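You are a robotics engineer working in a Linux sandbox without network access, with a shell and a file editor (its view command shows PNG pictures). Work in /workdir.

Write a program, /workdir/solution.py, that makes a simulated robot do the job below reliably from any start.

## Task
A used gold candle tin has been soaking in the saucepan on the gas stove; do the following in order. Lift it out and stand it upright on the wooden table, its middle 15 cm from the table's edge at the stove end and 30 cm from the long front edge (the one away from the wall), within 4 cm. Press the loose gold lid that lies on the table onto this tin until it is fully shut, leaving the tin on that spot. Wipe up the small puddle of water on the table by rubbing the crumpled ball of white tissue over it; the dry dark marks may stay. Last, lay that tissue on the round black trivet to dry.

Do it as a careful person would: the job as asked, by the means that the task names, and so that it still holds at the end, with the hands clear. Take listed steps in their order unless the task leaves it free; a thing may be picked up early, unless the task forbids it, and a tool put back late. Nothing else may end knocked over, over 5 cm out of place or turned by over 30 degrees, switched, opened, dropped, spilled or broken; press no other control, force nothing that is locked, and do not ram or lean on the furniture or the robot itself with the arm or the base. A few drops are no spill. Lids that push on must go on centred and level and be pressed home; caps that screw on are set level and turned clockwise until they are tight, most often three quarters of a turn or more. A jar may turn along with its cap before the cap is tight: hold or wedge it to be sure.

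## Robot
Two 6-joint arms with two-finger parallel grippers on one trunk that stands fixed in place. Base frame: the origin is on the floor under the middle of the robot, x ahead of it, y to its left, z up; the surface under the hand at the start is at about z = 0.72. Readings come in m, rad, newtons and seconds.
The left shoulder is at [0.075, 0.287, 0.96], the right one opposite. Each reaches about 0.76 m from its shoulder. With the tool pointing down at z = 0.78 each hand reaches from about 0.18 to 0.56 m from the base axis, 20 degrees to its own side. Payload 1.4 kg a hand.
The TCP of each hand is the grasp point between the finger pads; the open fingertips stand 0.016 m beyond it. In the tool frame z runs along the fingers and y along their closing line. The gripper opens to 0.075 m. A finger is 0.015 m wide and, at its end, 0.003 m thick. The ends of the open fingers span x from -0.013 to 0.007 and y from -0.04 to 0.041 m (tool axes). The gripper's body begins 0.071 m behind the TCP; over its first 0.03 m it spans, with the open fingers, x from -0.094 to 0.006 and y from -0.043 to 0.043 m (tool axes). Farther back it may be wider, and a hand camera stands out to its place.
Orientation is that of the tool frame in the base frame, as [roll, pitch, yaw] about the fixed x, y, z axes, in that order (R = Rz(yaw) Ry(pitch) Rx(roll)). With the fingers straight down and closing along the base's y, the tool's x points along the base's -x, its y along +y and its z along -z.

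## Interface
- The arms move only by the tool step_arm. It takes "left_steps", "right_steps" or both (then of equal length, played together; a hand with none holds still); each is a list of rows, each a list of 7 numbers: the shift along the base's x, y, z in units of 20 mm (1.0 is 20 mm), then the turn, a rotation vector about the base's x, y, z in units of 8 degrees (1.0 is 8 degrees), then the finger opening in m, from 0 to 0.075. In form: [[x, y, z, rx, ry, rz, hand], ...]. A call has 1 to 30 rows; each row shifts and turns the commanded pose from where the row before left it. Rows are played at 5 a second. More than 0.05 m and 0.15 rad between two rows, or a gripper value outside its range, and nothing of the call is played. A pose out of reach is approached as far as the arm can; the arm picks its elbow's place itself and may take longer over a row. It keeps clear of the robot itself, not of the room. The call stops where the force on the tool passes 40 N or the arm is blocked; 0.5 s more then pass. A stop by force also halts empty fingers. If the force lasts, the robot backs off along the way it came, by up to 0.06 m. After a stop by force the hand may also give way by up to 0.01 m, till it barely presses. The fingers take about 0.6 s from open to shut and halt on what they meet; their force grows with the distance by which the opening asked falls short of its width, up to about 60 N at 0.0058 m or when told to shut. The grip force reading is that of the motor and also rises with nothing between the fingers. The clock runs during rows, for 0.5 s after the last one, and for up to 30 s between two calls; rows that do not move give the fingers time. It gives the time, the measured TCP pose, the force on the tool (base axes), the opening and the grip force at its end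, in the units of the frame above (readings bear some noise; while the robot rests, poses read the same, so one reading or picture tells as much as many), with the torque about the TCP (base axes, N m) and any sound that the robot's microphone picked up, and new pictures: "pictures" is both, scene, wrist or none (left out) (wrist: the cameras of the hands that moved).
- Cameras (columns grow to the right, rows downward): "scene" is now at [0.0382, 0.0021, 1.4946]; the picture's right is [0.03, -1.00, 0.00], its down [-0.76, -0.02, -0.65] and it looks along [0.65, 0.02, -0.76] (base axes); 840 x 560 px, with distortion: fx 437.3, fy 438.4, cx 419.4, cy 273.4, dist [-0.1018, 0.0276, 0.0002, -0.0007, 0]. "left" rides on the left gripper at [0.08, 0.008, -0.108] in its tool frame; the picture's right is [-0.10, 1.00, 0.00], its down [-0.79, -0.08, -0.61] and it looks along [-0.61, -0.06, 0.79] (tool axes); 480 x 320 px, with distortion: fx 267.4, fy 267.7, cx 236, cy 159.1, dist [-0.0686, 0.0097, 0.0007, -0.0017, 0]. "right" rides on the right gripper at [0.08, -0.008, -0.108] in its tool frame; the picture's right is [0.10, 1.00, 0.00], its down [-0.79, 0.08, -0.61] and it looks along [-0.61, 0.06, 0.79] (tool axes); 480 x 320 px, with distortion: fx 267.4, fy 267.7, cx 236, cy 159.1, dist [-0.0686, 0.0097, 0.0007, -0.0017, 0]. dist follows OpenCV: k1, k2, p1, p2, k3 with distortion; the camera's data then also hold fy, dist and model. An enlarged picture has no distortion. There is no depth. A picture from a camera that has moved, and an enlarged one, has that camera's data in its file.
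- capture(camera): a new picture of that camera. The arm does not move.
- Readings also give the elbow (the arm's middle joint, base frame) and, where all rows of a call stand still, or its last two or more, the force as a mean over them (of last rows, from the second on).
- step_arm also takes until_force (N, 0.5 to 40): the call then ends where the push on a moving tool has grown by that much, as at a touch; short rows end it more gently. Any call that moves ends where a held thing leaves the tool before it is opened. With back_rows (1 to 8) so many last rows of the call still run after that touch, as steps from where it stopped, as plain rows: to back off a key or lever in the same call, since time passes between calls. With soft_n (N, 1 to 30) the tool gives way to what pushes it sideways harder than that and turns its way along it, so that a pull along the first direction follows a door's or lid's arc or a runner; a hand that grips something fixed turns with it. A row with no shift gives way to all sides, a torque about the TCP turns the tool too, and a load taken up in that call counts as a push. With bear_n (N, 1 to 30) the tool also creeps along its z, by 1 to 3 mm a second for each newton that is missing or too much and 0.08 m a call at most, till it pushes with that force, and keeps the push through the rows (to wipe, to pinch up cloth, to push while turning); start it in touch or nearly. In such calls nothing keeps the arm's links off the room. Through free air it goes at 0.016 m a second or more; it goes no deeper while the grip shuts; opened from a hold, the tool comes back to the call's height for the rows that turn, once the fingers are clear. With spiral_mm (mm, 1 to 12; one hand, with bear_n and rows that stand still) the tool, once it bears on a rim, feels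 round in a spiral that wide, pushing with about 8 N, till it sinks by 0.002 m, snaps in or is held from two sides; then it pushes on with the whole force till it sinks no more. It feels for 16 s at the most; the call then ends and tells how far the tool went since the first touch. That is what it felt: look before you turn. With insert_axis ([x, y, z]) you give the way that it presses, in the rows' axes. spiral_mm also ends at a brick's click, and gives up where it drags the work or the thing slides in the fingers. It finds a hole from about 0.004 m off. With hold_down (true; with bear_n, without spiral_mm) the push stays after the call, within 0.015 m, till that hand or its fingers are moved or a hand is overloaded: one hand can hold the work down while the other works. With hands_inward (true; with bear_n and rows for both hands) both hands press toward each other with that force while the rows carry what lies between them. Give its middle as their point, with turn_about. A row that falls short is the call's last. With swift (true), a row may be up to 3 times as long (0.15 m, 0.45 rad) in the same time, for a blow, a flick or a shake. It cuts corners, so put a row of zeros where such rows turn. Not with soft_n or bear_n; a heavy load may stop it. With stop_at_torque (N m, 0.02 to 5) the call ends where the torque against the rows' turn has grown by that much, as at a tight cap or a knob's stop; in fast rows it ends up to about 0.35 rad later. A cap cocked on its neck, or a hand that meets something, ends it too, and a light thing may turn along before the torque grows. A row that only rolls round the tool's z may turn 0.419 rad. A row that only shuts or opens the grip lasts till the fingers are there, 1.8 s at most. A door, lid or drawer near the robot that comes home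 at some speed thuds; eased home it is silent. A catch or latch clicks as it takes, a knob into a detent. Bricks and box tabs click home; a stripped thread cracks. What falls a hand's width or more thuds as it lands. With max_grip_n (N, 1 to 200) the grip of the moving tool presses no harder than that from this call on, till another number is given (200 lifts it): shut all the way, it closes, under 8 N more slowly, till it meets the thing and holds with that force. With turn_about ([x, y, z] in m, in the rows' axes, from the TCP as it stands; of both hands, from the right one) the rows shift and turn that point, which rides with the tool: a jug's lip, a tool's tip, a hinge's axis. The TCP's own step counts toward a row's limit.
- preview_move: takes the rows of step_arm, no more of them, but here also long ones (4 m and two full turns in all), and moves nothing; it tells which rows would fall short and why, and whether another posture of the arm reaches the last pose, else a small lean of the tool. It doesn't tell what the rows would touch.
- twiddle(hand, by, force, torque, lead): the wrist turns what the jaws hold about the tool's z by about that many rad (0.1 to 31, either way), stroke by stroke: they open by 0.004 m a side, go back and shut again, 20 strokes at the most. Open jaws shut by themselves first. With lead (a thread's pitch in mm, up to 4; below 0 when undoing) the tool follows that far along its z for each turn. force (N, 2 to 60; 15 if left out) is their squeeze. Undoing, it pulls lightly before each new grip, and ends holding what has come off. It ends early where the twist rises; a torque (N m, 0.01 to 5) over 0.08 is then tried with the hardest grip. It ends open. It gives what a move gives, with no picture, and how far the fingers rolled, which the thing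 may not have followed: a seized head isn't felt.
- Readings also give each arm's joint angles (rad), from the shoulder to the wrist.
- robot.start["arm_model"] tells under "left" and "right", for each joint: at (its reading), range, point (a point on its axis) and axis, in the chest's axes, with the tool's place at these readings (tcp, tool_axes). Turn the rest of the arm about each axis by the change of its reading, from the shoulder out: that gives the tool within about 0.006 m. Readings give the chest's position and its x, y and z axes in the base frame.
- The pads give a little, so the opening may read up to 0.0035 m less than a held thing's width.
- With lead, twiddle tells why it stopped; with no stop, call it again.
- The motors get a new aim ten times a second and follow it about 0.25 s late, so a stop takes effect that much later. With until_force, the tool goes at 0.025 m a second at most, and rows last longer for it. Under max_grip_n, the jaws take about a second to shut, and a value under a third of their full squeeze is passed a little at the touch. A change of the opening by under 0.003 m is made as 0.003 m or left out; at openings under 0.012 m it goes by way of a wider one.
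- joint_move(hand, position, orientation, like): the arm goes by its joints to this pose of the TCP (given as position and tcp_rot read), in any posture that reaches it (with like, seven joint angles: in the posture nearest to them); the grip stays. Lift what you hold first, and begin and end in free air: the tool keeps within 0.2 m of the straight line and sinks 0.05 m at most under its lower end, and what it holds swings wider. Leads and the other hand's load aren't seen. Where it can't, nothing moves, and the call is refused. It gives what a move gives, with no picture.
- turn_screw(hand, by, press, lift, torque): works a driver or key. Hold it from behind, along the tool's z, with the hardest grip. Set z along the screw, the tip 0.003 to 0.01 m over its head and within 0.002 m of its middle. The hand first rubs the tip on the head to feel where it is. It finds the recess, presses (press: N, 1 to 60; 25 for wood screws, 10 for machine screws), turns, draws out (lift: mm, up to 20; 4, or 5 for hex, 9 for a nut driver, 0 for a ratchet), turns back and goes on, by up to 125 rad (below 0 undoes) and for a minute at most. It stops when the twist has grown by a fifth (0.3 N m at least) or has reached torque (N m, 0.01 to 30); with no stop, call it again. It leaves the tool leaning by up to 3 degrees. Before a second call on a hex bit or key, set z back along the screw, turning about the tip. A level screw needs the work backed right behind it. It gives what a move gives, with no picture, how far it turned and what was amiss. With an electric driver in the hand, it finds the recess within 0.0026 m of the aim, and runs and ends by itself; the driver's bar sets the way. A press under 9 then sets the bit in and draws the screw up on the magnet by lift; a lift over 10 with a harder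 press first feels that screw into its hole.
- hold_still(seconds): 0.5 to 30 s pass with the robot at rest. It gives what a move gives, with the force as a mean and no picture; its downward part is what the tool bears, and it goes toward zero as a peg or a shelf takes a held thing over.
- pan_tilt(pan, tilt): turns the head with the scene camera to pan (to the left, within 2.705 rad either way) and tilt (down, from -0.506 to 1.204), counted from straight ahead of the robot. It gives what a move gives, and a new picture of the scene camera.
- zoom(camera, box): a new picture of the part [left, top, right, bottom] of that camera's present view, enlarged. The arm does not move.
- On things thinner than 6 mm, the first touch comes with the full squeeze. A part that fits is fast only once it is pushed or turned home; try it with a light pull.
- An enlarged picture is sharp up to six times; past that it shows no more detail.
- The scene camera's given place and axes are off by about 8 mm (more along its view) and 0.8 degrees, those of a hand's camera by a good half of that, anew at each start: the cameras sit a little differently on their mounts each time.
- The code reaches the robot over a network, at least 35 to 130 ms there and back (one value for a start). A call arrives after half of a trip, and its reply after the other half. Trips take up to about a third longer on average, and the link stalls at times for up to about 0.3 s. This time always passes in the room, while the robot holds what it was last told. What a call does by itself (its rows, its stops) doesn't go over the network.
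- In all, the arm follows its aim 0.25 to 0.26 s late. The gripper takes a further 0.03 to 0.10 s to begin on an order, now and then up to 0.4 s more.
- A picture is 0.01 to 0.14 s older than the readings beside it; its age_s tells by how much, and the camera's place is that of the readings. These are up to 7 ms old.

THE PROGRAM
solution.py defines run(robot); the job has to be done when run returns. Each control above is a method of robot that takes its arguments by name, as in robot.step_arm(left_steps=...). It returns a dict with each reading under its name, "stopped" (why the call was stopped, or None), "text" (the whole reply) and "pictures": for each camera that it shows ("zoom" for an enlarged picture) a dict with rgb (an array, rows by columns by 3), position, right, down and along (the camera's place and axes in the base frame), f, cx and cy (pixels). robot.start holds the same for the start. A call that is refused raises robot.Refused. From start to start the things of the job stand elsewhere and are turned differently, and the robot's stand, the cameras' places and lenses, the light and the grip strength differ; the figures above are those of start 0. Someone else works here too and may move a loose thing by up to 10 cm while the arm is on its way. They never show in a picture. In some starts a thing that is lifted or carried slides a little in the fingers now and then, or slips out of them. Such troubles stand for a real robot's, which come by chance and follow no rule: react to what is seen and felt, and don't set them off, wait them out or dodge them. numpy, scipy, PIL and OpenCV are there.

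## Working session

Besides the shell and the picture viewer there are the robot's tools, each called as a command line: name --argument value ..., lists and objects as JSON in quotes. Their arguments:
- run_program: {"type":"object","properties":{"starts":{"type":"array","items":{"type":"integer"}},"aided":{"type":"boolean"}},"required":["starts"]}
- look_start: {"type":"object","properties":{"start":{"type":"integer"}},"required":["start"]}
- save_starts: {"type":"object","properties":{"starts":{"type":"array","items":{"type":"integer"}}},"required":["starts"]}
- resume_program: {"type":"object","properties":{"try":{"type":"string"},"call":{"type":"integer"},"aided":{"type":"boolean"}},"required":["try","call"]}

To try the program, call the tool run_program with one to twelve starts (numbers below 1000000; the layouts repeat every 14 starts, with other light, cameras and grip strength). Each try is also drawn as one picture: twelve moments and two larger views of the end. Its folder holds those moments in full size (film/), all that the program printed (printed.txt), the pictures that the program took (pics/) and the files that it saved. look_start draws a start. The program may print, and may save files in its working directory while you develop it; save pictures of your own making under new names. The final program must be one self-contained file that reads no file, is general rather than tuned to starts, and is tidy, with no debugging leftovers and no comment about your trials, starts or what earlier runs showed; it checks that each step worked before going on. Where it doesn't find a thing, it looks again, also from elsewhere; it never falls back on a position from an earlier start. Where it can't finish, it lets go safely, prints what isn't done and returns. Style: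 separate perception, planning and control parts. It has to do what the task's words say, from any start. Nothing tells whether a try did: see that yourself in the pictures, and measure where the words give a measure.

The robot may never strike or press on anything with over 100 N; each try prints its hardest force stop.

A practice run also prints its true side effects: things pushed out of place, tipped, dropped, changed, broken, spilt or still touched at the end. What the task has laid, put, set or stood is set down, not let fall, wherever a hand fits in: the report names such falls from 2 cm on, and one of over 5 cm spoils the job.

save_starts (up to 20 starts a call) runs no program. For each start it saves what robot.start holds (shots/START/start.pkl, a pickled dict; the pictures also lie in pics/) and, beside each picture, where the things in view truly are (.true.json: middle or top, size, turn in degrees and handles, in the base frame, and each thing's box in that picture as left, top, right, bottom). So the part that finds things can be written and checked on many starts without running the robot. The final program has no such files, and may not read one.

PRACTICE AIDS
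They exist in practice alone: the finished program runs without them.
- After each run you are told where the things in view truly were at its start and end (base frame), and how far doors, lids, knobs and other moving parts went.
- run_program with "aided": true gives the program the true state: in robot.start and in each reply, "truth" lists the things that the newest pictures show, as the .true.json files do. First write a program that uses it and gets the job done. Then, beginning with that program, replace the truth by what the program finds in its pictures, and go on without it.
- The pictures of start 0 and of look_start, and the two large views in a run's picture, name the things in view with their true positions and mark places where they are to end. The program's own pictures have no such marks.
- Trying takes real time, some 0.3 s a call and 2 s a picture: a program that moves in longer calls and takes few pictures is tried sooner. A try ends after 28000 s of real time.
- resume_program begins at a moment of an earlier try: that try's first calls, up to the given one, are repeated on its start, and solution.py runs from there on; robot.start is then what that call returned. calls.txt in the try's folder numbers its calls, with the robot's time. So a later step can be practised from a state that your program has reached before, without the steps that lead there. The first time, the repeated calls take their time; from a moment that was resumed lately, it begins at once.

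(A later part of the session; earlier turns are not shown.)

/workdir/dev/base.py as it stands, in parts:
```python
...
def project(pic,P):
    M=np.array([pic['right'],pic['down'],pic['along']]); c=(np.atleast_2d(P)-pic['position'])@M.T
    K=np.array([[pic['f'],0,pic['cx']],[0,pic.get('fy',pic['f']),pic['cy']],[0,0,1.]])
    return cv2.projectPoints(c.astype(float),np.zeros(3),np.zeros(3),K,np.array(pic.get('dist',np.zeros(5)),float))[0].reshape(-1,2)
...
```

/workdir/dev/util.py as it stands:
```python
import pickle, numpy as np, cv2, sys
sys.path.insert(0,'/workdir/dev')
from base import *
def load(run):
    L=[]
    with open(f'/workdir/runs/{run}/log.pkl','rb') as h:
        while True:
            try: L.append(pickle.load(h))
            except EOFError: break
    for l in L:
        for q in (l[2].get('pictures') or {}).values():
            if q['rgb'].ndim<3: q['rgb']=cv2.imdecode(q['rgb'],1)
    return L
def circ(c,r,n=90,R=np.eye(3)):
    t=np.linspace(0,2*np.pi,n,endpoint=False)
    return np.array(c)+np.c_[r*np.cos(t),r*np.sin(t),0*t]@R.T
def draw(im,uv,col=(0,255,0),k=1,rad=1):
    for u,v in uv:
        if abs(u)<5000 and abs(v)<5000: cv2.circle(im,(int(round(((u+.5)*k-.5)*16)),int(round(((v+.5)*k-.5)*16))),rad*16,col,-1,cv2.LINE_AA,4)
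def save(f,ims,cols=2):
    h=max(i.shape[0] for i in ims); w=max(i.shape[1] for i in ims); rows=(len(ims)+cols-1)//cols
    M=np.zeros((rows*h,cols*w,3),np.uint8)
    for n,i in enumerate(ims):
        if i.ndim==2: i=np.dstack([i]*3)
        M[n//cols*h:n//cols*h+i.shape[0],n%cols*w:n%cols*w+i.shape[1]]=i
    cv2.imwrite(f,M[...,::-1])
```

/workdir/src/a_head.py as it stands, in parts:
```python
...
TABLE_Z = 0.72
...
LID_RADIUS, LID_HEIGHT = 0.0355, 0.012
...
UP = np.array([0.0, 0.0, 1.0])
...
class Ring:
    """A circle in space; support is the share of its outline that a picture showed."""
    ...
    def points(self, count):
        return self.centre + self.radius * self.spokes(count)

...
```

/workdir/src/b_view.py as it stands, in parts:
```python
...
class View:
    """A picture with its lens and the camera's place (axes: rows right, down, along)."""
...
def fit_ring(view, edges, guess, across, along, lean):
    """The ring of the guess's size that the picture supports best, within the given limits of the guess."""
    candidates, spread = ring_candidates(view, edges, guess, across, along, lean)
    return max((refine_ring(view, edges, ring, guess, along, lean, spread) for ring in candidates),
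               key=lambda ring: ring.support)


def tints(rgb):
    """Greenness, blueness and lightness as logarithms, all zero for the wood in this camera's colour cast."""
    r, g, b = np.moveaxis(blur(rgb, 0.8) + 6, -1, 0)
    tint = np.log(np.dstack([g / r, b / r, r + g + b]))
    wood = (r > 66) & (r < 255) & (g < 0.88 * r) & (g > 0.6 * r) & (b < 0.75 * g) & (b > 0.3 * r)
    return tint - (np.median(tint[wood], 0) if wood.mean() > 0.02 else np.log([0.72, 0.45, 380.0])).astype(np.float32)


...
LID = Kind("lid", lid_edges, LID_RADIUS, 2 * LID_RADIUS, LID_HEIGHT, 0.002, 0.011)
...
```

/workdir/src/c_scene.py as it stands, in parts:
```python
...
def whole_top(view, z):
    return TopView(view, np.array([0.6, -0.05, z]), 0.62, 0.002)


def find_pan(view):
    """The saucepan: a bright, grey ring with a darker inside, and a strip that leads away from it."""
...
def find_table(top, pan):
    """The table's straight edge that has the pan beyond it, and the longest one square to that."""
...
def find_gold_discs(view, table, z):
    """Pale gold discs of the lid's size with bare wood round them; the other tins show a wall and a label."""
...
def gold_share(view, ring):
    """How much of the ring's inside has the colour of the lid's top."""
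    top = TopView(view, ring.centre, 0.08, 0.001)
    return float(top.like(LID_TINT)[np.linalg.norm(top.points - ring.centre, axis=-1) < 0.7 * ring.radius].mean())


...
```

```bash
cd /workdir; cut -c1-210 runs/039_start45/notes.txt | head -90
```

```text
4 t=8 tin tin [0.4267 0.2012 0.802 ] 0.94 spot [ 0.4808 -0.1287  0.72  ] off 0.3343
4 t=8 plan [ 34.     -20.1013 -45.5372]
7 t=17 calib left True [ 4.1 -0.1 -0.2]
11 t=22   sight tin [0.4263 0.199  0.7961] [ 0.9 -1.4] sup 0.95 moved [-0.4 -2.2 -5.9] tool [-0.1 -2.2 87.9]
13 t=25   sight tin [0.4264 0.1968 0.798 ] [ 0.7 -1.4] sup 0.89 moved [ 0.1 -2.2  1.9] tool [19.2 -3.8 32.5]
15 t=26   sight tin [0.4261 0.1966 0.7982] [ 0.7 -1.5] sup 0.91 moved [-0.3 -0.1  0.2] tool [11.6 -0.3 21.3]
19 t=32   sight tin [0.4267 0.1982 0.9168] [ 0. -1.] sup 0.63 moved [ 1.3  0.1 -0. ] tool [-7.8 -0.2 -5.9]
22 t=38   sight tin [ 0.4803 -0.1299  0.8018] [ 0.5 -1.9] sup 0.71 moved [-0.4  0.8  0.1] tool [-7.2  0.1 -6.4]
36 t=61 tin tin [ 0.4897 -0.131   0.774 ] 0.95 spot [ 0.4808 -0.1287  0.72  ] off 0.0092
38 t=62 plan [38.     56.8439] [ 0.6186 -0.076   0.732 ]
41 t=70 calib right False [0. 0. 0.]
45 t=74 calib right True [ 2.8 -3.6  2.6]
49 t=80   sight lid [ 0.6249 -0.0645  0.736 ] [-4.7  1.6] sup 0.93 moved [ 6.3 11.5  4. ] tool [-10.8   2.6  91.8]
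51 t=82   sight lid [ 0.6222 -0.062   0.7395] [-4.8  1.2] sup 0.91 moved [-2.7  2.5  3.5] tool [19.9  5.3 35.1]
53 t=84   sight lid [ 0.6209 -0.0607  0.74  ] [-5.  1.] sup 0.78 moved [-1.3  1.3  0.5] tool [ 6.3 -0.4 22.9]
56 t=88 regrip [ 0.3547 -0.1753  0.732 ] [28.     22.9183]
70 t=108   sight lid [ 0.3727 -0.163   0.7371] [-4.5  1.5] sup 0.82 moved [11.6  0.8  1. ] tool [-13.2  -3.8  72. ]
72 t=110   sight lid [ 0.3702 -0.1613  0.737 ] [-4.6  1.3] sup 0.79 moved [-2.5  1.7 -0. ] tool [14.1  2.6 35.7]
74 t=112   sight lid [ 0.3691 -0.1604  0.7376] [-4.5  1.3] sup 0.76 moved [-1.1  0.9  0.6] tool [ 4.4  1.5 23.4]
76 t=113   sight lid [ 0.3697 -0.1616  0.7381] [-4.6  1.2] sup 0.8 moved [ 0.6 -1.2  0.5] tool [ 9.9 -2.5 25.9]
78 t=114   sight lid [ 0.3696 -0.162   0.7373] [-4.5  1.2] sup 0.79 moved [-0.1 -0.4 -0.8] tool [ 7.   0.  24.5]
82 t=119   sight lid [ 0.3725 -0.1614  0.7679] [-5.   1.2] sup 0.59 moved [1.4 0.3 1. ] tool [-0.9  0.7 10. ]
86 t=124   seat 0.042 rim [ 0.4941 -0.1244  0.7809] [-4.8  0.1] 0.58 held [-0.0005  0.      0.0096] [-26.7   0.3] 0.48
88 t=125   seat 0.022 rim [ 0.4942 -0.1217  0.7826] [-4.8  0.3] 0.43 held [-0.0003  0.      0.0093] [-26.8   0.2] 0.48
90 t=127     hover est [-0.5  0.1  3.9] true [ 1.8 -0.8  5. ] tilt 2 lean 0.1 sup 0.48
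92 t=129   sight lid [ 0.4965 -0.1216  0.792 ] [-3.9 -0.2] sup 0.59 moved [ 1.8  1.  -0.5] tool [-1.8  0.3 10.9]
92 t=129     down est [ 2.7 -1.2 -2.8] true [ 0.5 -1.3  0. ] tilt 1 lean 1.0 sup 0.59
95 t=132   seat 0.042 rim [ 0.4969 -0.1214  0.7828] [-5.2  1. ] 0.64 held [-0.0005  0.      0.0095] [-27.3   0.2] 0.48
97 t=134   seat 0.022 rim [ 0.4956 -0.1204  0.7815] [-5.2  1. ] 0.51 held [-0.0007  0.      0.0096] [-27.4   0.1] 0.47
99 t=136     hover est [ 0.4 -0.2  4.1] true [ 1.8 -0.8  4. ] tilt 1 lean 0.2 sup 0.47
101 t=138   sight lid [ 0.4969 -0.12    0.7928] [-3.9  1. ] sup 0.56 moved [ 0.4  0.8 -0.1] tool [-1.1  0.6 10. ]
101 t=138     down est [ 2.  -1.3 -0.9] true [ 1.8 -0.8  0. ] tilt 1 lean 1.4 sup 0.56
104 t=141   seat 0.042 rim [ 0.4991 -0.1208  0.7834] [-5.5  0.7] 0.67 held [0.0066 0.     0.0072] [-22.1   1. ] 0.39
106 t=143   seat 0.022 rim [ 0.4961 -0.1231  0.7823] [-5.5  0.7] 0.44 held [0.0006 0.     0.0079] [-28.9   0.4] 0.47
109 t=146     hover est [-2.  -0.3  4.4] true [-2.1 -2.4  4. ] tilt 1 lean 0.1 sup 0.47
111 t=148   sight lid [ 0.4998 -0.1209  0.794 ] [-5.4 -0. ] sup 0.52 moved [ 2.   1.5 -0.5] tool [-1.   0.6  9.8]
111 t=148     down est [ 5.3 -0.4 -0.6] true [-0.2 -3.2  0. ] tilt 2 lean 0.7 sup 0.52
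114 t=151   seat 0.042 rim [ 0.5026 -0.1192  0.7839] [-5.3  0.9] 0.65 held [-0.0005  0.      0.009 ] [-29.5   0.2] 0.48
116 t=152   seat 0.022 rim [ 0.501  -0.1183  0.7829] [-5.3  0.9] 0.51 held [-0.001   0.      0.0096] [-29.6  -0. ] 0.47
119 t=155     hover est [0.5 1.3 6.1] true [0.8 1.8 6. ] tilt 1 lean 0.1 sup 0.47
121 t=157   sight lid [ 0.5026 -0.1149  0.7944] [-5.1  0.9] sup 0.51 moved [-0.2  0.6 -0. ] tool [-1.   0.6  9.7]
121 t=157     down est [ 3.7  1.3 -0.6] true [3. 2. 0.] tilt 0 lean 0.3 sup 0.51
124 t=160   seat 0.042 rim [ 0.5048 -0.1193  0.7841] [-5.3  0.7] 0.73 held [0.0069 0.     0.0065] [-23.9   1.2] 0.42
126 t=162   seat 0.022 rim [ 0.5021 -0.1207  0.7828] [-5.3  0.7] 0.51 held [0.0009 0.     0.0073] [-30.6   0.3] 0.43
128 t=164     hover est [1.5 0.5 4.1] true [ 3.2 -0.2  3. ] tilt 1 lean 0.1 sup 0.43
130 t=166   sight lid [ 0.5091 -0.1167  0.7954] [-5.1  0.2] sup 0.42 moved [ 2.6  1.7 -0.5] tool [-1.2  0.6  9.6]
130 t=166     down est [ 9.  -0.1 -0.1] true [ 3.7 -1.5  1. ] tilt 1 lean 0.5 sup 0.42
133 t=169   seat 0.042 rim [ 0.5094 -0.1173  0.7841] [-5.3  0.7] 0.7 held [0.0078 0.     0.0051] [-25.6   1.1] 0.42
135 t=171   seat 0.022 rim [ 0.5068 -0.1195  0.7834] [-5.2  0.8] 0.5 held [0.0076 0.     0.0052] [-25.3  -1.5] 0.35
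137 t=173     hover est [-0.2 -0.6  4.5] true [ 6.6 -4.9  7. ] tilt 7 lean 0.2 sup 0.35
139 t=175   sight lid [ 0.5186 -0.1152  0.7939] [0.4 4. ] sup 0.5 moved [9.  4.4 0.8] tool [-1.3  0.6  9.8]
139 t=175     down est [12.  -1.9 -2.5] true [10.2 -4.2  1. ] tilt 6 lean 6.5 sup 0.5
142 t=178   seat 0.042 rim [ 0.5096 -0.1161  0.783 ] [-5.4  0. ] 0.69 held [0.0007 0.     0.0073] [-31.7   0.6] 0.42
144 t=180   seat 0.022 rim [ 0.5098 -0.1169  0.7849] [-5.5  0.1] 0.5 held [-0.0004  0.      0.0086] [-31.7   0. ] 0.45
147 t=183     hover est [-1.6  1.7  5.3] true [0.4 0.9 6. ] tilt 2 lean 0.3 sup 0.45
149 t=185   sight lid [ 0.5115 -0.1132  0.7965] [-6.7 -0.3] sup 0.5 moved [ 0.8  0.9 -0.3] tool [-1.1  0.6  9.4]
149 t=185     down est [ 4.3  1.7 -0.6] true [3.5 0.7 2. ] tilt 2 lean 1.2 sup 0.5
152 t=188   seat 0.042 rim [ 0.5129 -0.1143  0.7849] [-5.4  0.6] 0.83 held [-0.0011  0.      0.0095] [-31.4   0.3] 0.37
154 t=190   seat 0.022 rim [ 0.5123 -0.1165  0.7834] [-5.4  0.6] 0.55 held [-0.0009  0.      0.0092] [-31.7   0. ] 0.48
157 t=192     hover est [1.7 1.5 5.7] true [2.6 1.1 5. ] tilt 1 lean 0.2 sup 0.48
159 t=194   sight lid [ 0.5153 -0.1126  0.7963] [-6.3  0.4] sup 0.48 moved [ 0.1  0.7 -0.1] tool [-1.2  0.6  9.5]
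159 t=194     down est [5.5 1.3 0.5] true [ 2.8 -1.1  1. ] tilt 2 lean 1.0 sup 0.48
162 t=198   seat 0.042 rim [ 0.5171 -0.1164  0.7847] [-5.5  0.4] 0.83 held [-0.0012  0.      0.0097] [-31.5   0.3] 0.37
164 t=200   seat 0.022 rim [ 0.5153 -0.1153  0.7835] [-5.4  0.5] 0.56 held [-0.0009  0.      0.0093] [-31.9   0.1] 0.46
168 t=203     hover est [ 1.8 -0.8  4.8] true [ 2. -3.  5.] tilt 1 lean 0.1 sup 0.46
170 t=205   sight lid [ 0.5253 -0.1095  0.7956] [-5.2  2. ] sup 0.41 moved [ 4.9  5.2 -0.6] tool [-5.7  3.  13.8]
170 t=205     down est [12.3 -2.3 -0.8] true [ 2. -3.  1.] tilt 1 lean 1.5 sup 0.41
173 t=208   seat 0.042 rim [ 0.5206 -0.1122  0.7847] [-5.3  0.7] 0.75 held [-0.0006  0.      0.0088] [-32.    0.2] 0.37
175 t=210   seat 0.022 rim [ 0.5195 -0.1136  0.7842] [-5.3  0.7] 0.54 held [-0.0011  0.      0.0094] [-32.3  -0.1] 0.49
177 t=212     hover est [-1.5 -1.5  5.5] true [-0.8 -1.8  6. ] tilt 0 lean 0.3 sup 0.49
179 t=214   sight lid [ 0.5216 -0.1116  0.7959] [-6.2  0.4] sup 0.49 moved [ 0.1  0.7 -0.1] tool [-1.3  0.6  9.7]
179 t=214     down est [ 3.9 -0.1 -0.4] true [ 0.2 -2.2  1. ] tilt 2 lean 0.9 sup 0.49
180 t=216 Setback the lid does not go over the rim
199 t=242 tin tin [ 0.5201 -0.1189  0.774 ] 0.95 spot [ 0.4808 -0.1287  0.72  ] off 0.0404
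199 t=242 plan [ 42.     -42.3265 -45.5372]
202 t=250   sight tin [ 0.5202 -0.1242  0.7716] [-0.1 -0.5] sup 0.89 moved [ 0.5 -3.1  3.5] tool [-1.5 -1.5 83.7]
204 t=252   sight tin [ 0.5185 -0.1253  0.7736] [-0.1 -0.5] sup 0.88 moved [-1.7 -1.1  2. ] tool [25.2 -2.4 30.6]
206 t=254   sight tin [ 0.5186 -0.126   0.7742] [-0.3 -0.6] sup 0.78 moved [ 0.1 -0.7  0.6] tool [14.3 -1.1 19.8]
210 t=260   sight tin [ 0.5157 -0.1241  0.909 ] [ 4.4 -9.1] sup 0.25 moved [-2.2 -1.  -6.9] tool [-3.7 -3.1 -2.7]
210 t=260 Setback the tin is not where the left hand expects it
222 t=280 tin tin [ 0.534  -0.1303  0.774 ] 0.96 spot [ 0.4808 -0.1287  0.72  ] off 0.0532
222 t=280 plan [ 46.     -42.2386 -45.5372]
225 t=289   sight tin [ 0.536  -0.1335  0.7719] [ 0.1 -0.6] sup 0.9 moved [1.9 2.  0.3] tool [ 1.1  3.5 86. ]
227 t=292   sight tin [ 0.5346 -0.1345  0.7734] [-0.1 -0.4] sup 0.79 moved [-1.4 -1.   1.5] tool [28.1 -5.1 30.1]
229 t=293   sight tin [ 0.5309 -0.1351  0.7746] [ 0.2 -0.4] sup 0.75 moved [-3.7 -0.7  1.1] tool [15.9 -4.8 16.1]
231 t=294   sight tin [ 0.53   -0.1345  0.7757] [-0.1 -0.6] sup 0.76 moved [-0.9  0.6  1.2] tool [ 6.7 -1.7 14.9]
235 t=300   sight tin [ 0.5432 -0.1401  0.9087] [ 4.8 -5.8] sup 0.61 moved [12.8 -8.4 -4.2] tool [-13.8   2.    9.6]
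238 t=304   sight tin [ 0.4727 -0.1256  0.807 ] [ 0.9 -1.5] sup 0.67 moved [-10.5   7.5   0.4] tool [-6.4 -0.2 -0.8]
254 t=327 tin tin [ 0.4989 -0.136   0.774 ] 0.95 spot [ 0.4808 -0.1287  0.72  ] off 0.0195
260 t=333 Setback the lid is nowhere to be seen
```

```bash
cd /workdir; for s in 41 42 43 44 46 47 48 49 50 51 52; do echo == $s; grep -E "hover|down|Setback|released|calib right|tin (tin|lidded)" runs/039_start$s/notes.txt | cut -c1-125 | sed 's/  */ /g'; done
```

```text
== 41
4 t=8 tin tin [0.3958 0.224 0.802 ] 0.95 spot [ 0.4455 -0.1107 0.72 ] off 0.3383
13 t=23 Setback the tin is not where the left hand expects it
17 t=29 tin tin [0.4255 0.2154 0.802 ] 0.95 spot [ 0.4455 -0.1107 0.72 ] off 0.3267
46 t=71 tin tin [ 0.4599 -0.1067 0.774 ] 0.93 spot [ 0.4455 -0.1107 0.72 ] off 0.015
51 t=79 calib right False [0. 0. 0.]
55 t=83 calib right True [-3.3 1.9 1.1]
105 t=136 hover est [-0.4 -0.1 5.3] true [-1.7 1. 6. ] tilt 1 lean 0.2 sup 0.59
107 t=138 down est [-0.2 1.3 -8. ] true [ 0. 0. -7.] tilt 1 lean 0.4 sup 0.65
111 t=143 released [0.001 0.0027 0.0023] 0.743078662518662 0.9219280968738166
129 t=172 tin lidded tin [ 0.4592 -0.1069 0.776 ] 0.97 spot [ 0.4455 -0.1107 0.72 ] off 0.0142
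== 42
4 t=8 tin tin [0.3918 0.2324 0.802 ] 0.94 spot [ 0.4503 -0.0909 0.72 ] off 0.3286
36 t=58 tin tin [ 0.4559 -0.094 0.774 ] 0.95 spot [ 0.4503 -0.0909 0.72 ] off 0.0064
41 t=66 calib right True [-3.2 1.2 4. ]
74 t=107 Setback the right arm stopped: stopped in row 3 (right hand): the force on the tool passed its limit at 40 N (the re
79 t=113 tin tin [ 0.4559 -0.094 0.774 ] 0.94 spot [ 0.4503 -0.0909 0.72 ] off 0.0064
101 t=138 hover est [0.3 0.6 5.7] true [-0.5 -0.9 6. ] tilt 1 lean 0.2 sup 0.54
103 t=140 down est [ 0.7 -0.4 -8.1] true [ 0. 0. -7.] tilt 1 lean 0.6 sup 0.63
107 t=144 released [-0.0001 0.0001 0.0018] 0.15036206808939412 0.9499329181257363
124 t=174 tin lidded tin [ 0.4546 -0.0948 0.776 ] 0.97 spot [ 0.4503 -0.0909 0.72 ] off 0.0058
== 43
4 t=6 tin tin [0.4122 0.2653 0.802 ] 0.94 spot [ 0.4663 -0.0594 0.72 ] off 0.3292
37 t=58 tin tin [ 0.4717 -0.0488 0.774 ] 0.92 spot [ 0.4663 -0.0594 0.72 ] off 0.0119
42 t=66 calib right False [0. 0. 0.]
46 t=71 calib right True [-1.7 -0.8 2.1]
97 t=128 hover est [ 0.7 -0.2 5.2] true [-1.4 -0.3 6. ] tilt 1 lean 0.3 sup 0.56
99 t=130 down est [ 1.1 1.5 -7.6] true [-0.5 -0.9 -7. ] tilt 2 lean 0.3 sup 0.65
103 t=135 released [-0.0006 0.001 0.0017] 1.2908758559056785 0.9389300527298449
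118 t=162 tin lidded tin [ 0.4711 -0.049 0.776 ] 0.96 spot [ 0.4663 -0.0594 0.72 ] off 0.0115
== 44
4 t=6 tin tin [0.3741 0.2281 0.802 ] 0.93 spot [ 0.4337 -0.0997 0.72 ] off 0.3331
35 t=55 tin tin [ 0.4336 -0.1022 0.774 ] 0.95 spot [ 0.4337 -0.0997 0.72 ] off 0.0025
40 t=62 calib right True [ 4.6 -6.7 4.5]
61 t=86 hover est [-0.4 -0. 4.6] true [-1.4 -0.4 6. ] tilt 0 lean 0.0 sup 0.52
63 t=88 down est [ 2.2 2.5 -2.7] true [ 1.4 0.4 -3. ] tilt 1 lean 0.7 sup 0.61
70 t=95 hover est [-0.1 0.4 4.6] true [-1.3 1.8 6. ] tilt 1 lean 0.2 sup 0.5
72 t=96 down est [ 3.1 0.9 -1.2] true [0.6 3.1 0. ] tilt 0 lean 0.5 sup 0.6
79 t=103 hover est [-0.9 -0.4 5.1] true [-1.7 1. 5. ] tilt 1 lean 0.2 sup 0.54
81 t=105 down est [ 2. 0.7 -0.5] true [-0.9 0.5 1. ] tilt 1 lean 0.2 sup 0.6
89 t=112 hover est [-0.3 2.1 4.8] true [-0.7 5. 6. ] tilt 1 lean 0.4 sup 0.54
91 t=114 down est [ 3.9 1.6 -1.1] true [1.6 4.9 0. ] tilt 0 lean 0.3 sup 0.6
102 t=124 hover est [ 1.5 -1.2 5.3] true [0.5 0.9 5. ] tilt 1 lean 0.1 sup 0.53
104 t=126 down est [ 4.4 0.8 -1. ] true [1.8 1.3 0. ] tilt 0 lean 0.3 sup 0.55
111 t=132 hover est [ 0.3 -1.6 4.5] true [-0.9 0.5 5. ] tilt 1 lean 0.1 sup 0.45
113 t=134 down est [13.6 -1.5 -2.2] true [1.4 0.4 0. ] tilt 0 lean 1.9 sup 0.41
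120 t=141 hover est [-0.9 1.6 3.6] true [-4.9 1.6 4. ] tilt 1 lean 0.4 sup 0.52
122 t=142 down est [ 4.3 0.2 -0.7] true [-2.6 1.5 1. ] tilt 2 lean 1.0 sup 0.51
127 t=147 Setback the lid is not where the right hand expects it
145 t=172 tin tin [ 0.4486 -0.091 0.774 ] 0.94 spot [ 0.4337 -0.0997 0.72 ] off 0.0172
191 t=229 hover est [ 0.2 -0.7 3.9] true [-1.7 1. 5. ] tilt 0 lean 0.2 sup 0.54
193 t=230 down est [ 2. 1.8 -1.2] true [0.1 2.2 0. ] tilt 0 lean 0.4 sup 0.62
200 t=237 hover est [0.4 0.6 4.9] true [-0.8 2.7 6. ] tilt 1 lean 0.3 sup 0.54
202 t=239 down est [ 2.5 -0.2 -0.5] true [0.1 2.2 0. ] tilt 0 lean 0.5 sup 0.62
209 t=245 hover est [-0.8 -0.3 5.7] true [-1.7 1. 7. ] tilt 0 lean 0.2 sup 0.55
211 t=247 down est [ 3.2 1.1 -0.7] true [-0.4 1.4 1. ] tilt 1 lean 0.6 sup 0.64
218 t=253 hover est [0.5 1.5 5.5] true [-0.8 2.7 6. ] tilt 1 lean 0.4 sup 0.55
220 t=255 down est [ 2. 2.3 -0.9] true [-0.3 3.6 1. ] tilt 1 lean 0.5 sup 0.62
227 t=261 hover est [1.5 0.6 5.1] true [0.6 3.1 6. ] tilt 1 lean 0.1 sup 0.57
229 t=263 down est [ 4.5 1.7 -0.9] true [1.5 2.6 0. ] tilt 0 lean 0.4 sup 0.61
237 t=270 hover est [-0.8 -1.4 4.5] true [-1.4 -0.4 5. ] tilt 1 lean 0.1 sup 0.54
239 t=272 down est [ 5.5 -0.7 -2.1] true [ 0.9 -0.5 -4. ] tilt 2 lean 1.4 sup 0.58
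247 t=279 hover est [-1.4 1.2 4. ] true [-3. 2.8 5. ] tilt 1 lean 0.4 sup 0.51
249 t=281 down est [ 2.6 1.2 -0.9] true [0.6 3.1 0. ] tilt 0 lean 0.3 sup 0.61
257 t=288 hover est [1.3 1.6 4.1] true [0.5 0.9 5. ] tilt 0 lean 0.2 sup 0.5
259 t=290 down est [ 4.5 0.9 -0.9] true [1. 1.7 0. ] tilt 0 lean 0.2 sup 0.54
266 t=296 hover est [ 0.9 -1.6 5.3] true [0. 0. 6.] tilt 1 lean 0.3 sup 0.48
268 t=298 down est [ 5. -1.5 -1. ] true [1.4 0.4 0. ] tilt 0 lean 0.2 sup 0.53
277 t=306 hover est [-0.6 -1.6 5.4] true [-2.2 0.1 6. ] tilt 0 lean 0.2 sup 0.44
279 t=308 down est [-0.6 0.2 -7.3] true [ 0. 0. -6.] tilt 1 lean 0.4 sup 0.57
283 t=312 released [0.0008 0.0027 0.0023] 0.538910609703767 0.9557901748514183
300 t=342 tin lidded tin [ 0.4649 -0.0837 0.776 ] 0.97 spot [ 0.4337 -0.0997 0.72 ] off 0.035
319 t=365 Setback the lidded tin is not where the left hand expects it
333 t=386 tin lidded tin [ 0.4352 -0.095 0.776 ] 0.97 spot [ 0.4337 -0.0997 0.72 ] off 0.0049
== 46
4 t=8 tin tin [0.3901 0.2476 0.802 ] 0.93 spot [ 0.4429 -0.0896 0.72 ] off 0.3413
37 t=59 tin tin [ 0.4533 -0.0934 0.774 ] 0.94 spot [ 0.4429 -0.0896 0.72 ] off 0.011
42 t=65 calib right True [-12. -0.6 7. ]
88 t=120 hover est [0.8 0.4 5.2] true [-0.9 0.5 5. ] tilt 1 lean 0.1 sup 0.56
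90 t=122 down est [ 4.3 -1.3 -1.3] true [ 0. 0. -2.] tilt 2 lean 1.1 sup 0.61
98 t=129 hover est [ 0.3 -0. 5.4] true [-0.9 0.5 6. ] tilt 1 lean 0.1 sup 0.53
100 t=131 down est [ 1.2 0.2 -9.8] true [ 0. 0. -9.] tilt 1 lean 0.6 sup 0.63
104 t=136 released [0.0002 0.002 0.0025] 0.7441984705474887 0.916832971245915
122 t=164 tin lidded tin [ 0.4521 -0.0964 0.776 ] 0.96 spot [ 0.4429 -0.0896 0.72 ] off 0.0114
== 47
4 t=7 tin tin [0.3959 0.2336 0.802 ] 0.94 spot [ 0.4523 -0.0945 0.72 ] off 0.3329
36 t=56 tin tin [ 0.4593 -0.0832 0.774 ] 0.94 spot [ 0.4523 -0.0945 0.72 ] off 0.0132
41 t=64 calib right False [0. 0. 0.]
45 t=69 calib right True [ 3.9 3. -1.5]
97 t=128 hover est [0.3 0.1 3.8] true [0. 0. 5.] tilt 1 lean 0.1 sup 0.5
99 t=129 down est [ 0.3 1.5 -8.8] true [ 0. 0. -8.] tilt 1 lean 0.3 sup 0.6
103 t=134 released [-0.001 0.0018 0.0018] 0.8200215794723774 0.9346302708470294
119 t=161 tin lidded tin [ 0.4575 -0.0845 0.776 ] 0.97 spot [ 0.4523 -0.0945 0.72 ] off 0.0112
== 48
4 t=6 tin tin [0.3906 0.2303 0.802 ] 0.95 spot [ 0.4599 -0.087 0.72 ] off 0.3247
39 t=57 tin tin [ 0.4725 -0.0835 0.774 ] 0.94 spot [ 0.4599 -0.087 0.72 ] off 0.0131
44 t=66 calib right False [0. 0. 0.]
48 t=70 calib right True [ 6.5 -2.1 -6.2]
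96 t=126 hover est [1.1 0.6 5.6] true [-0.5 -0.9 6. ] tilt 1 lean 0.2 sup 0.46
98 t=127 down est [ 5.1 0.6 -1.2] true [ 1.3 0.4 -1. ] tilt 2 lean 1.2 sup 0.59
105 t=134 hover est [-0.3 0. 5.2] true [-2.2 0. 5. ] tilt 1 lean 0.1 sup 0.48
107 t=136 down est [ 1.8 0.1 -7. ] true [-0.9 0.5 -6. ] tilt 1 lean 0.7 sup 0.61
111 t=140 released [-0.0004 -0.001 0.0021] 0.5619699641838382 0.921592082509905
127 t=167 tin lidded tin [ 0.473 -0.0818 0.776 ] 0.96 spot [ 0.4599 -0.087 0.72 ] off 0.0141
== 49
4 t=6 tin tin [0.3959 0.2433 0.802 ] 0.94 spot [ 0.4407 -0.0974 0.72 ] off 0.3436
37 t=57 tin tin [ 0.4511 -0.1032 0.774 ] 0.94 spot [ 0.4407 -0.0974 0.72 ] off 0.012
42 t=65 calib right True [ 4.4 -2.2 -4.3]
84 t=117 hover est [-0.7 0.2 4.9] true [ 0.4 -1.4 5. ] tilt 1 lean 0.1 sup 0.54
86 t=118 down est [ 0.4 0.3 -8.8] true [ 0. 0. -8.] tilt 1 lean 0.6 sup 0.6
90 t=123 released [ 0.0022 -0.0003 0.0029] 0.694808317194724 0.9376468973542106
107 t=151 tin lidded tin [ 0.4513 -0.1041 0.776 ] 0.96 spot [ 0.4407 -0.0974 0.72 ] off 0.0125
== 50
4 t=7 tin tin [0.3784 0.2208 0.802 ] 0.93 spot [ 0.44 -0.1078 0.72 ] off 0.3344
36 t=58 tin tin [ 0.4418 -0.1121 0.774 ] 0.93 spot [ 0.44 -0.1078 0.72 ] off 0.0046
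41 t=65 calib right True [ 3.9 0.2 -1.2]
62 t=88 hover est [0.4 0.3 4.2] true [-0.8 2.7 5. ] tilt 0 lean 0.4 sup 0.6
64 t=90 down est [ 5.2 0.8 -0.8] true [0.1 2.2 0. ] tilt 0 lean 0.4 sup 0.67
74 t=100 hover est [-0. -0.8 4.5] true [-1.4 -0.4 5. ] tilt 0 lean 0.1 sup 0.56
76 t=102 down est [-0.1 0.5 -8.6] true [ 0. 0. -7.] tilt 0 lean 0.4 sup 0.68
80 t=106 released [-0.0011 0.0023 0.0028] 0.29082270604404153 0.9418521539207517
96 t=133 tin lidded tin [ 0.4415 -0.1122 0.776 ] 0.97 spot [ 0.44 -0.1078 0.72 ] off 0.0047
== 51
3 t=5 tin tin [0.4014 0.231 0.802 ] 0.94 spot [ 0.4551 -0.0975 0.72 ] off 0.3328
35 t=56 tin tin [ 0.4607 -0.1056 0.774 ] 0.94 spot [ 0.4551 -0.0975 0.72 ] off 0.0098
40 t=64 calib right True [ 2.8 5.8 -4.1]
83 t=119 hover est [0. 0.7 3.8] true [-1.3 -0.4 4. ] tilt 1 lean 0.0 sup 0.53
85 t=121 down est [ 0.3 -0.7 -6.9] true [-0.5 -0.9 -6. ] tilt 1 lean 0.4 sup 0.62
89 t=125 released [-0.001 0.0009 0.002 ] 0.591966982611269 0.9356892022724236
106 t=154 tin lidded tin [ 0.4592 -0.1068 0.776 ] 0.96 spot [ 0.4551 -0.0975 0.72 ] off 0.0101
== 52
4 t=8 tin tin [0.3884 0.2279 0.802 ] 0.95 spot [ 0.4458 -0.0983 0.72 ] off 0.3312
39 t=61 tin tin [ 0.4475 -0.0953 0.774 ] 0.94 spot [ 0.4458 -0.0983 0.72 ] off 0.0034
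44 t=68 calib right True [ 3.9 -3. -1.8]
66 t=92 hover est [-0. 0.6 5.2] true [-0.9 0.5 5. ] tilt 1 lean 0.1 sup 0.59
68 t=94 down est [ 0.1 -0.7 -7.9] true [ 0. 0. -8.] tilt 1 lean 0.3 sup 0.64
72 t=98 released [0.0006 0.0016 0.0025] 0.5061529863836963 0.9404226133396328
88 t=126 tin lidded tin [ 0.4462 -0.0961 0.776 ] 0.96 spot [ 0.4458 -0.0983 0.72 ] off 0.0022
```

```bash
cd /workdir; grep -l spiral_mm dev/*.py; sed -n 7,32p runs/039_start42/notes.txt | cut -c1-170; echo; sed -n 1,9p runs/039_start41/notes.txt | cut -c1-170; cd dev; python3 - <<'E'
from util import *
L=load('039_start42')
for n in range(66,76):
    r=L[n][2]; print(n,L[n][0],r.get('right_position'),r.get('right_ft_force'),r.get('right_finger_gap'))
E
```

```text
19 t=31   sight tin [0.3908 0.233  0.9199] [-0.1  3.2] sup 0.76 moved [ 0.3 -0.2 -0.2] tool [-7.8 -0.1 -6.8]
22 t=37   sight tin [ 0.4483 -0.0929  0.8072] [1.6 2.5] sup 0.68 moved [-0.  0.  0.] tool [-7.8 -0.1 -6.9]
36 t=58 tin tin [ 0.4559 -0.094   0.774 ] 0.95 spot [ 0.4503 -0.0909  0.72  ] off 0.0064
38 t=60 plan [34.     56.4211] [ 0.5823 -0.0405  0.732 ]
41 t=66 calib right True [-3.2  1.2  4. ]
45 t=71   sight lid [ 0.5829 -0.0382  0.7283] [ 0.6 -0.3] sup 0.93 moved [ 0.5  2.2 -3.7] tool [ 1.3  2.8 90. ]
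47 t=74   sight lid [ 0.5815 -0.0371  0.7285] [ 0.6 -0.3] sup 0.93 moved [-1.3  1.2  0.3] tool [16.1  2.1 37.9]
49 t=75   sight lid [ 0.5818 -0.0368  0.7292] [ 0.5 -0.4] sup 0.87 moved [0.3 0.3 0.6] tool [ 5.7 -1.2 22.4]
53 t=80 regrip [ 0.3928 -0.34    0.732 ] [28.     -6.8755]
67 t=101   sight lid [ 0.3964 -0.3377  0.7254] [0.9 0. ] sup 0.93 moved [ 3.1  0.1 -2.9] tool [-0.7  2.4 72.4]
69 t=103   sight lid [ 0.3963 -0.3366  0.7266] [1. 0.] sup 0.89 moved [-0.2  1.1  1.2] tool [12.   1.4 35.9]
71 t=104   sight lid [ 0.3963 -0.3363  0.7264] [ 1.  -0.1] sup 0.86 moved [ 0.1  0.3 -0.1] tool [ 5.5  1.3 24.8]
73 t=105   sight lid [ 0.3965 -0.3366  0.7265] [ 1.  -0.1] sup 0.86 moved [ 0.1 -0.3  0.1] tool [ 5.7  0.6 24.5]
74 t=107 Setback the right arm stopped: stopped in row 3 (right hand): the force on the tool passed its limit at 40 N (the readings are from after the stop); the commande
79 t=113 tin tin [ 0.4559 -0.094   0.774 ] 0.94 spot [ 0.4503 -0.0909  0.72  ] off 0.0064
81 t=114 plan [28.     -5.7903] [ 0.399  -0.3343  0.732 ]
84 t=119   sight lid [ 0.3967 -0.3361  0.7247] [1.  0.1] sup 0.94 moved [-2.9 -4.1 -3.6] tool [ 1.2 -6.6 85.9]
86 t=121   sight lid [ 0.3959 -0.3381  0.7262] [ 1.  -0.1] sup 0.88 moved [-0.8 -2.   1.5] tool [12.4 -4.3 35.4]
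88 t=123   sight lid [ 0.3955 -0.3378  0.7264] [ 1.2 -0.1] sup 0.86 moved [-0.4  0.4  0.3] tool [ 5.6  0.7 25. ]
92 t=128   sight lid [ 0.3982 -0.3379  0.7567] [0.9 0. ] sup 0.56 moved [ 1.6 -0.6 -0.2] tool [-2.5  0.2 11.1]
97 t=135   seat 0.042 rim [ 0.4536 -0.0952  0.7704] [ 0.6 -0.4] 0.62 held [-0.0013  0.      0.0099] [-26.3   0.7] 0.48
99 t=136   seat 0.022 rim [ 0.4537 -0.0946  0.7703] [ 0.6 -0.4] 0.49 held [-0.0014  0.      0.01  ] [-26.6   0.4] 0.54
101 t=138     hover est [0.3 0.6 5.7] true [-0.5 -0.9  6. ] tilt 1 lean 0.2 sup 0.54
103 t=140   sight lid [ 0.4543 -0.0945  0.7743] [ 0.5 -1. ] sup 0.63 moved [ 0.8  0.8 -0.4] tool [-2.2  0.4 10.9]
103 t=140     down est [ 0.7 -0.4 -8.1] true [ 0.  0. -7.] tilt 1 lean 0.6 sup 0.63
107 t=144   sight lid [ 0.4536 -0.0945  0.7722] [ 0.7 -0.3] sup 0.95 moved [-0.9  0.3 -2.1] tool [19.6  0.4 52.2]

4 t=8 tin tin [0.3958 0.224  0.802 ] 0.95 spot [ 0.4455 -0.1107  0.72  ] off 0.3383
4 t=8 plan [ 28.      -7.7562 -46.8181]
7 t=16 calib left True [-2.6  1.1  2.5]
11 t=21   sight tin [0.3958 0.2288 0.8081] [-4.6  0.6] sup 0.94 moved [-0.1  4.8  6.1] tool [-2.8  3.9 78.2]
13 t=23   sight tin [0.4142 0.2235 0.8019] [-4.  -0.3] sup 0.37 moved [18.4 -5.3 -6.2] tool [ 2.1 -1.7 51.1]
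13 t=23 Setback the tin is not where the left hand expects it
17 t=29 tin tin [0.4255 0.2154 0.802 ] 0.95 spot [ 0.4455 -0.1107  0.72  ] off 0.3267
17 t=29 plan [ 30.     -18.0309 -46.8181]
20 t=34   sight tin [0.4245 0.2195 0.8089] [-4.2  0.5] sup 0.94 moved [-0.9 -0.7  0.8] tool [ 0.6 -1.4 83.7]
66 step_arm [0.3617, -0.3357, 0.7889] [-2.7, 1.6, -1.4] 0.0751
67 zoom None None None
68 step_arm [0.3907, -0.3372, 0.764] [-5.2, -1.4, 3.2] 0.0751
69 zoom None None None
70 step_arm [0.3901, -0.3368, 0.7511] [-0.2, 0.2, 1.4] 0.0751
71 zoom None None None
72 step_arm [0.3905, -0.3364, 0.751] [1.0, -0.8, 0.4] 0.0751
73 zoom None None None
74 step_arm [0.3906, -0.3359, 0.7355] [0.0, 1.0, 1.0] 0.0751
75 step_arm [0.3899, -0.3352, 0.8447] [0.7, -0.8, -2.4] 0.0751
```

```bash
cd /workdir/dev; python3 - <<'E'
from util import *
ims=[]
for run,ns in (('039_start45',(208,209,210,235,255,256,257,258)),('039_start41',(11,13)),('039_start42',(70,71,72,73,74,75,76)),('039_start44',(319,))):
    L=load(run)
    for n in ns:
        for c,p in (L[n][2].get('pictures') or {}).items():
            im=cv2.resize(p['rgb'],(520,346),interpolation=cv2.INTER_AREA); cv2.putText(im,f'{run[-2:]}:{n}',(4,16),0,0.55,(0,255,0),1); ims.append(im)
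save('a.png',ims,3)
E
```

```text
(no output)
```

View /workdir/dev/a.png

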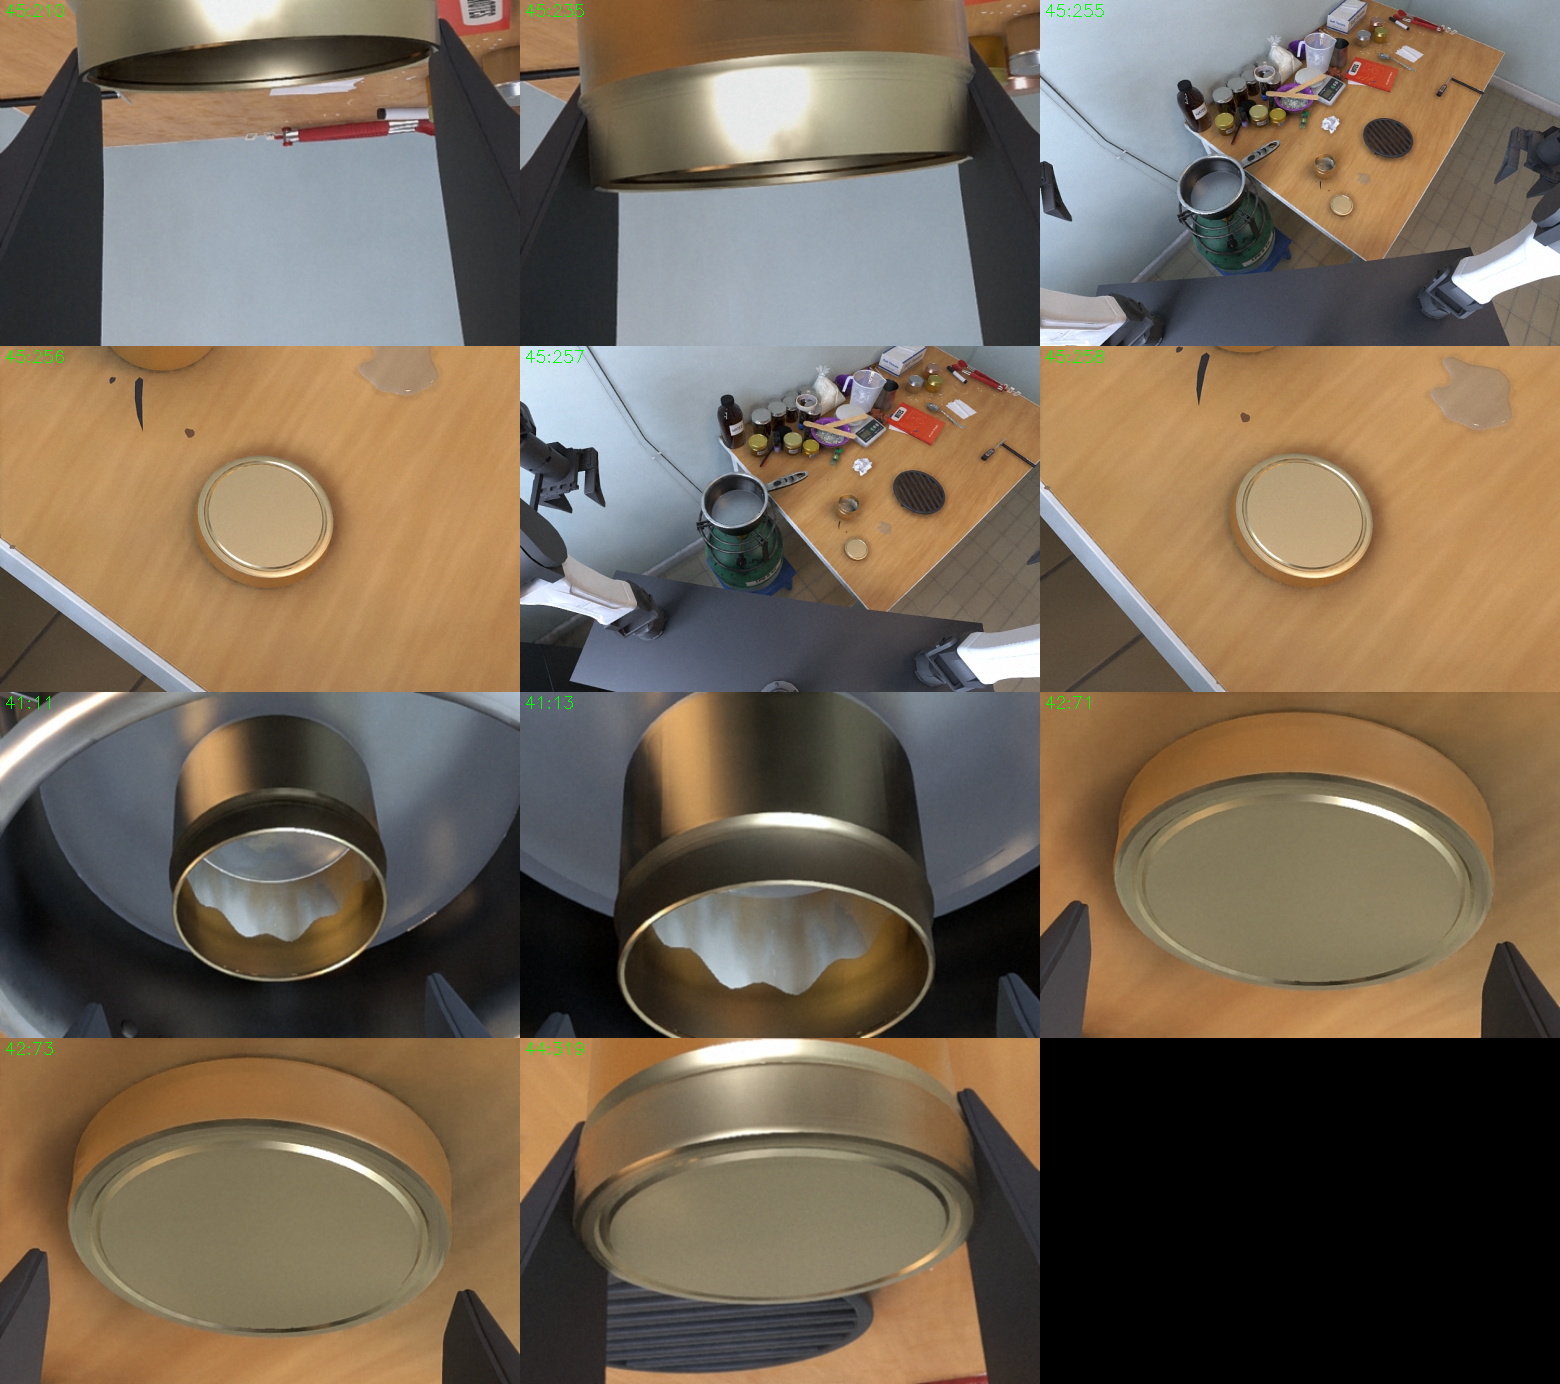

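```bash
cd /workdir/dev; cat sv.py | head -20; python3 - <<'E'
from sv import *
L=load('039_start45')
v=View(L[255][2]['pictures']['scene']); pan=find_pan(v); table=find_table(whole_top(v,TABLE_Z),pan)
for n in (255,257):
    v=View(L[n][2]['pictures']['scene'])
    place=find_gold_discs(v,table,TABLE_Z+LID_HEIGHT)[0]
    view=View(L[n+1][2]['pictures']['zoom'])
    ring=fit_ring(view,LID.edges(view,place),Ring(place,UP,LID.radius),0.02,0.025,0.08)
    print(place,ring,gold_share(view,ring))
    im=np.clip((tints(view.rgb)@[1,.5,0]+0.1)/0.65*255,0,255).astype(np.uint8); im=np.dstack([im]*3).copy(); draw(im,view.project(ring.points(40)))
rgb=view.rgb.astype(np.uint8)
save('a.png',[cv2.resize(x[130:430,280:600],None,fx=2.4,fy=2.4) for x in (im,rgb)])
# supports of all scene-zoom lid fits
for s in range(41,53):
    L=load(f'039_start{s}')
    for l in open(f'../runs/039_start{s}/notes.txt'):
        if ' plan ' in l and l.count('[')==2:
            n=int(l.split()[0]); place=np.array(l.split('[')[2].split(']')[0].split(),float)
            view=View(L[n][2]['pictures']['zoom'])
            ring=fit_ring(view,LID.edges(view,place),Ring(place,UP,LID.radius),0.02,0.025,0.08); print(s,n,round(ring.support,2),round(gold_share(view,ring),2),end=' | ')
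E
```

```text
import sys; sys.path.insert(0,'/workdir/dev')
from util import load,save,draw
import glob
src=''.join(open(f).read()+'\n' for f in sorted(glob.glob('/workdir/src/[abc]*.py')))
exec(src)
np.set_printoptions(linewidth=200,suppress=True,precision=4)
def truths(L):
    T={}
    for l in L:
        for t in l[2].get('truth',[]) or []:
            if t['name']=='tin lid' and abs(t['size'][0]-0.071)>1e-4: continue
            T[t['name']]=t
    return T
def surveys():
    for s in range(1,13):
        L=load(f'010_start{s}'); yield s,L,truths(L)
[ 0.368 -0.168  0.732] Ring(centre=array([ 0.3747, -0.1739,  0.7155]), normal=array([-0.0001,  0.0076,  1.    ]), radius=0.0355, support=0.9510038519271472) 0.2254985930393441
[ 0.368 -0.168  0.732] Ring(centre=array([ 0.3751, -0.1747,  0.7151]), normal=array([0.0022, 0.0079, 1.    ]), radius=0.0355, support=0.9587231997610174) 0.21917764888220778
41 48 0.96 0.99 | 42 38 0.97 1.0 | 42 81 0.98 0.59 | 43 39 0.96 1.0 | 44 37 0.97 1.0 | 44 147 0.96 0.99 | 45 38 0.96 1.0 | 46 39 0.96 1.0 | 47 38 0.96 1.0 | 48 41 0.95 0.99 | 49 39 0.96 1.0 | 50 38 0.95 1.0 | 51 37 0.95 1.0 | 52 41 0.96 0.99 | 
```

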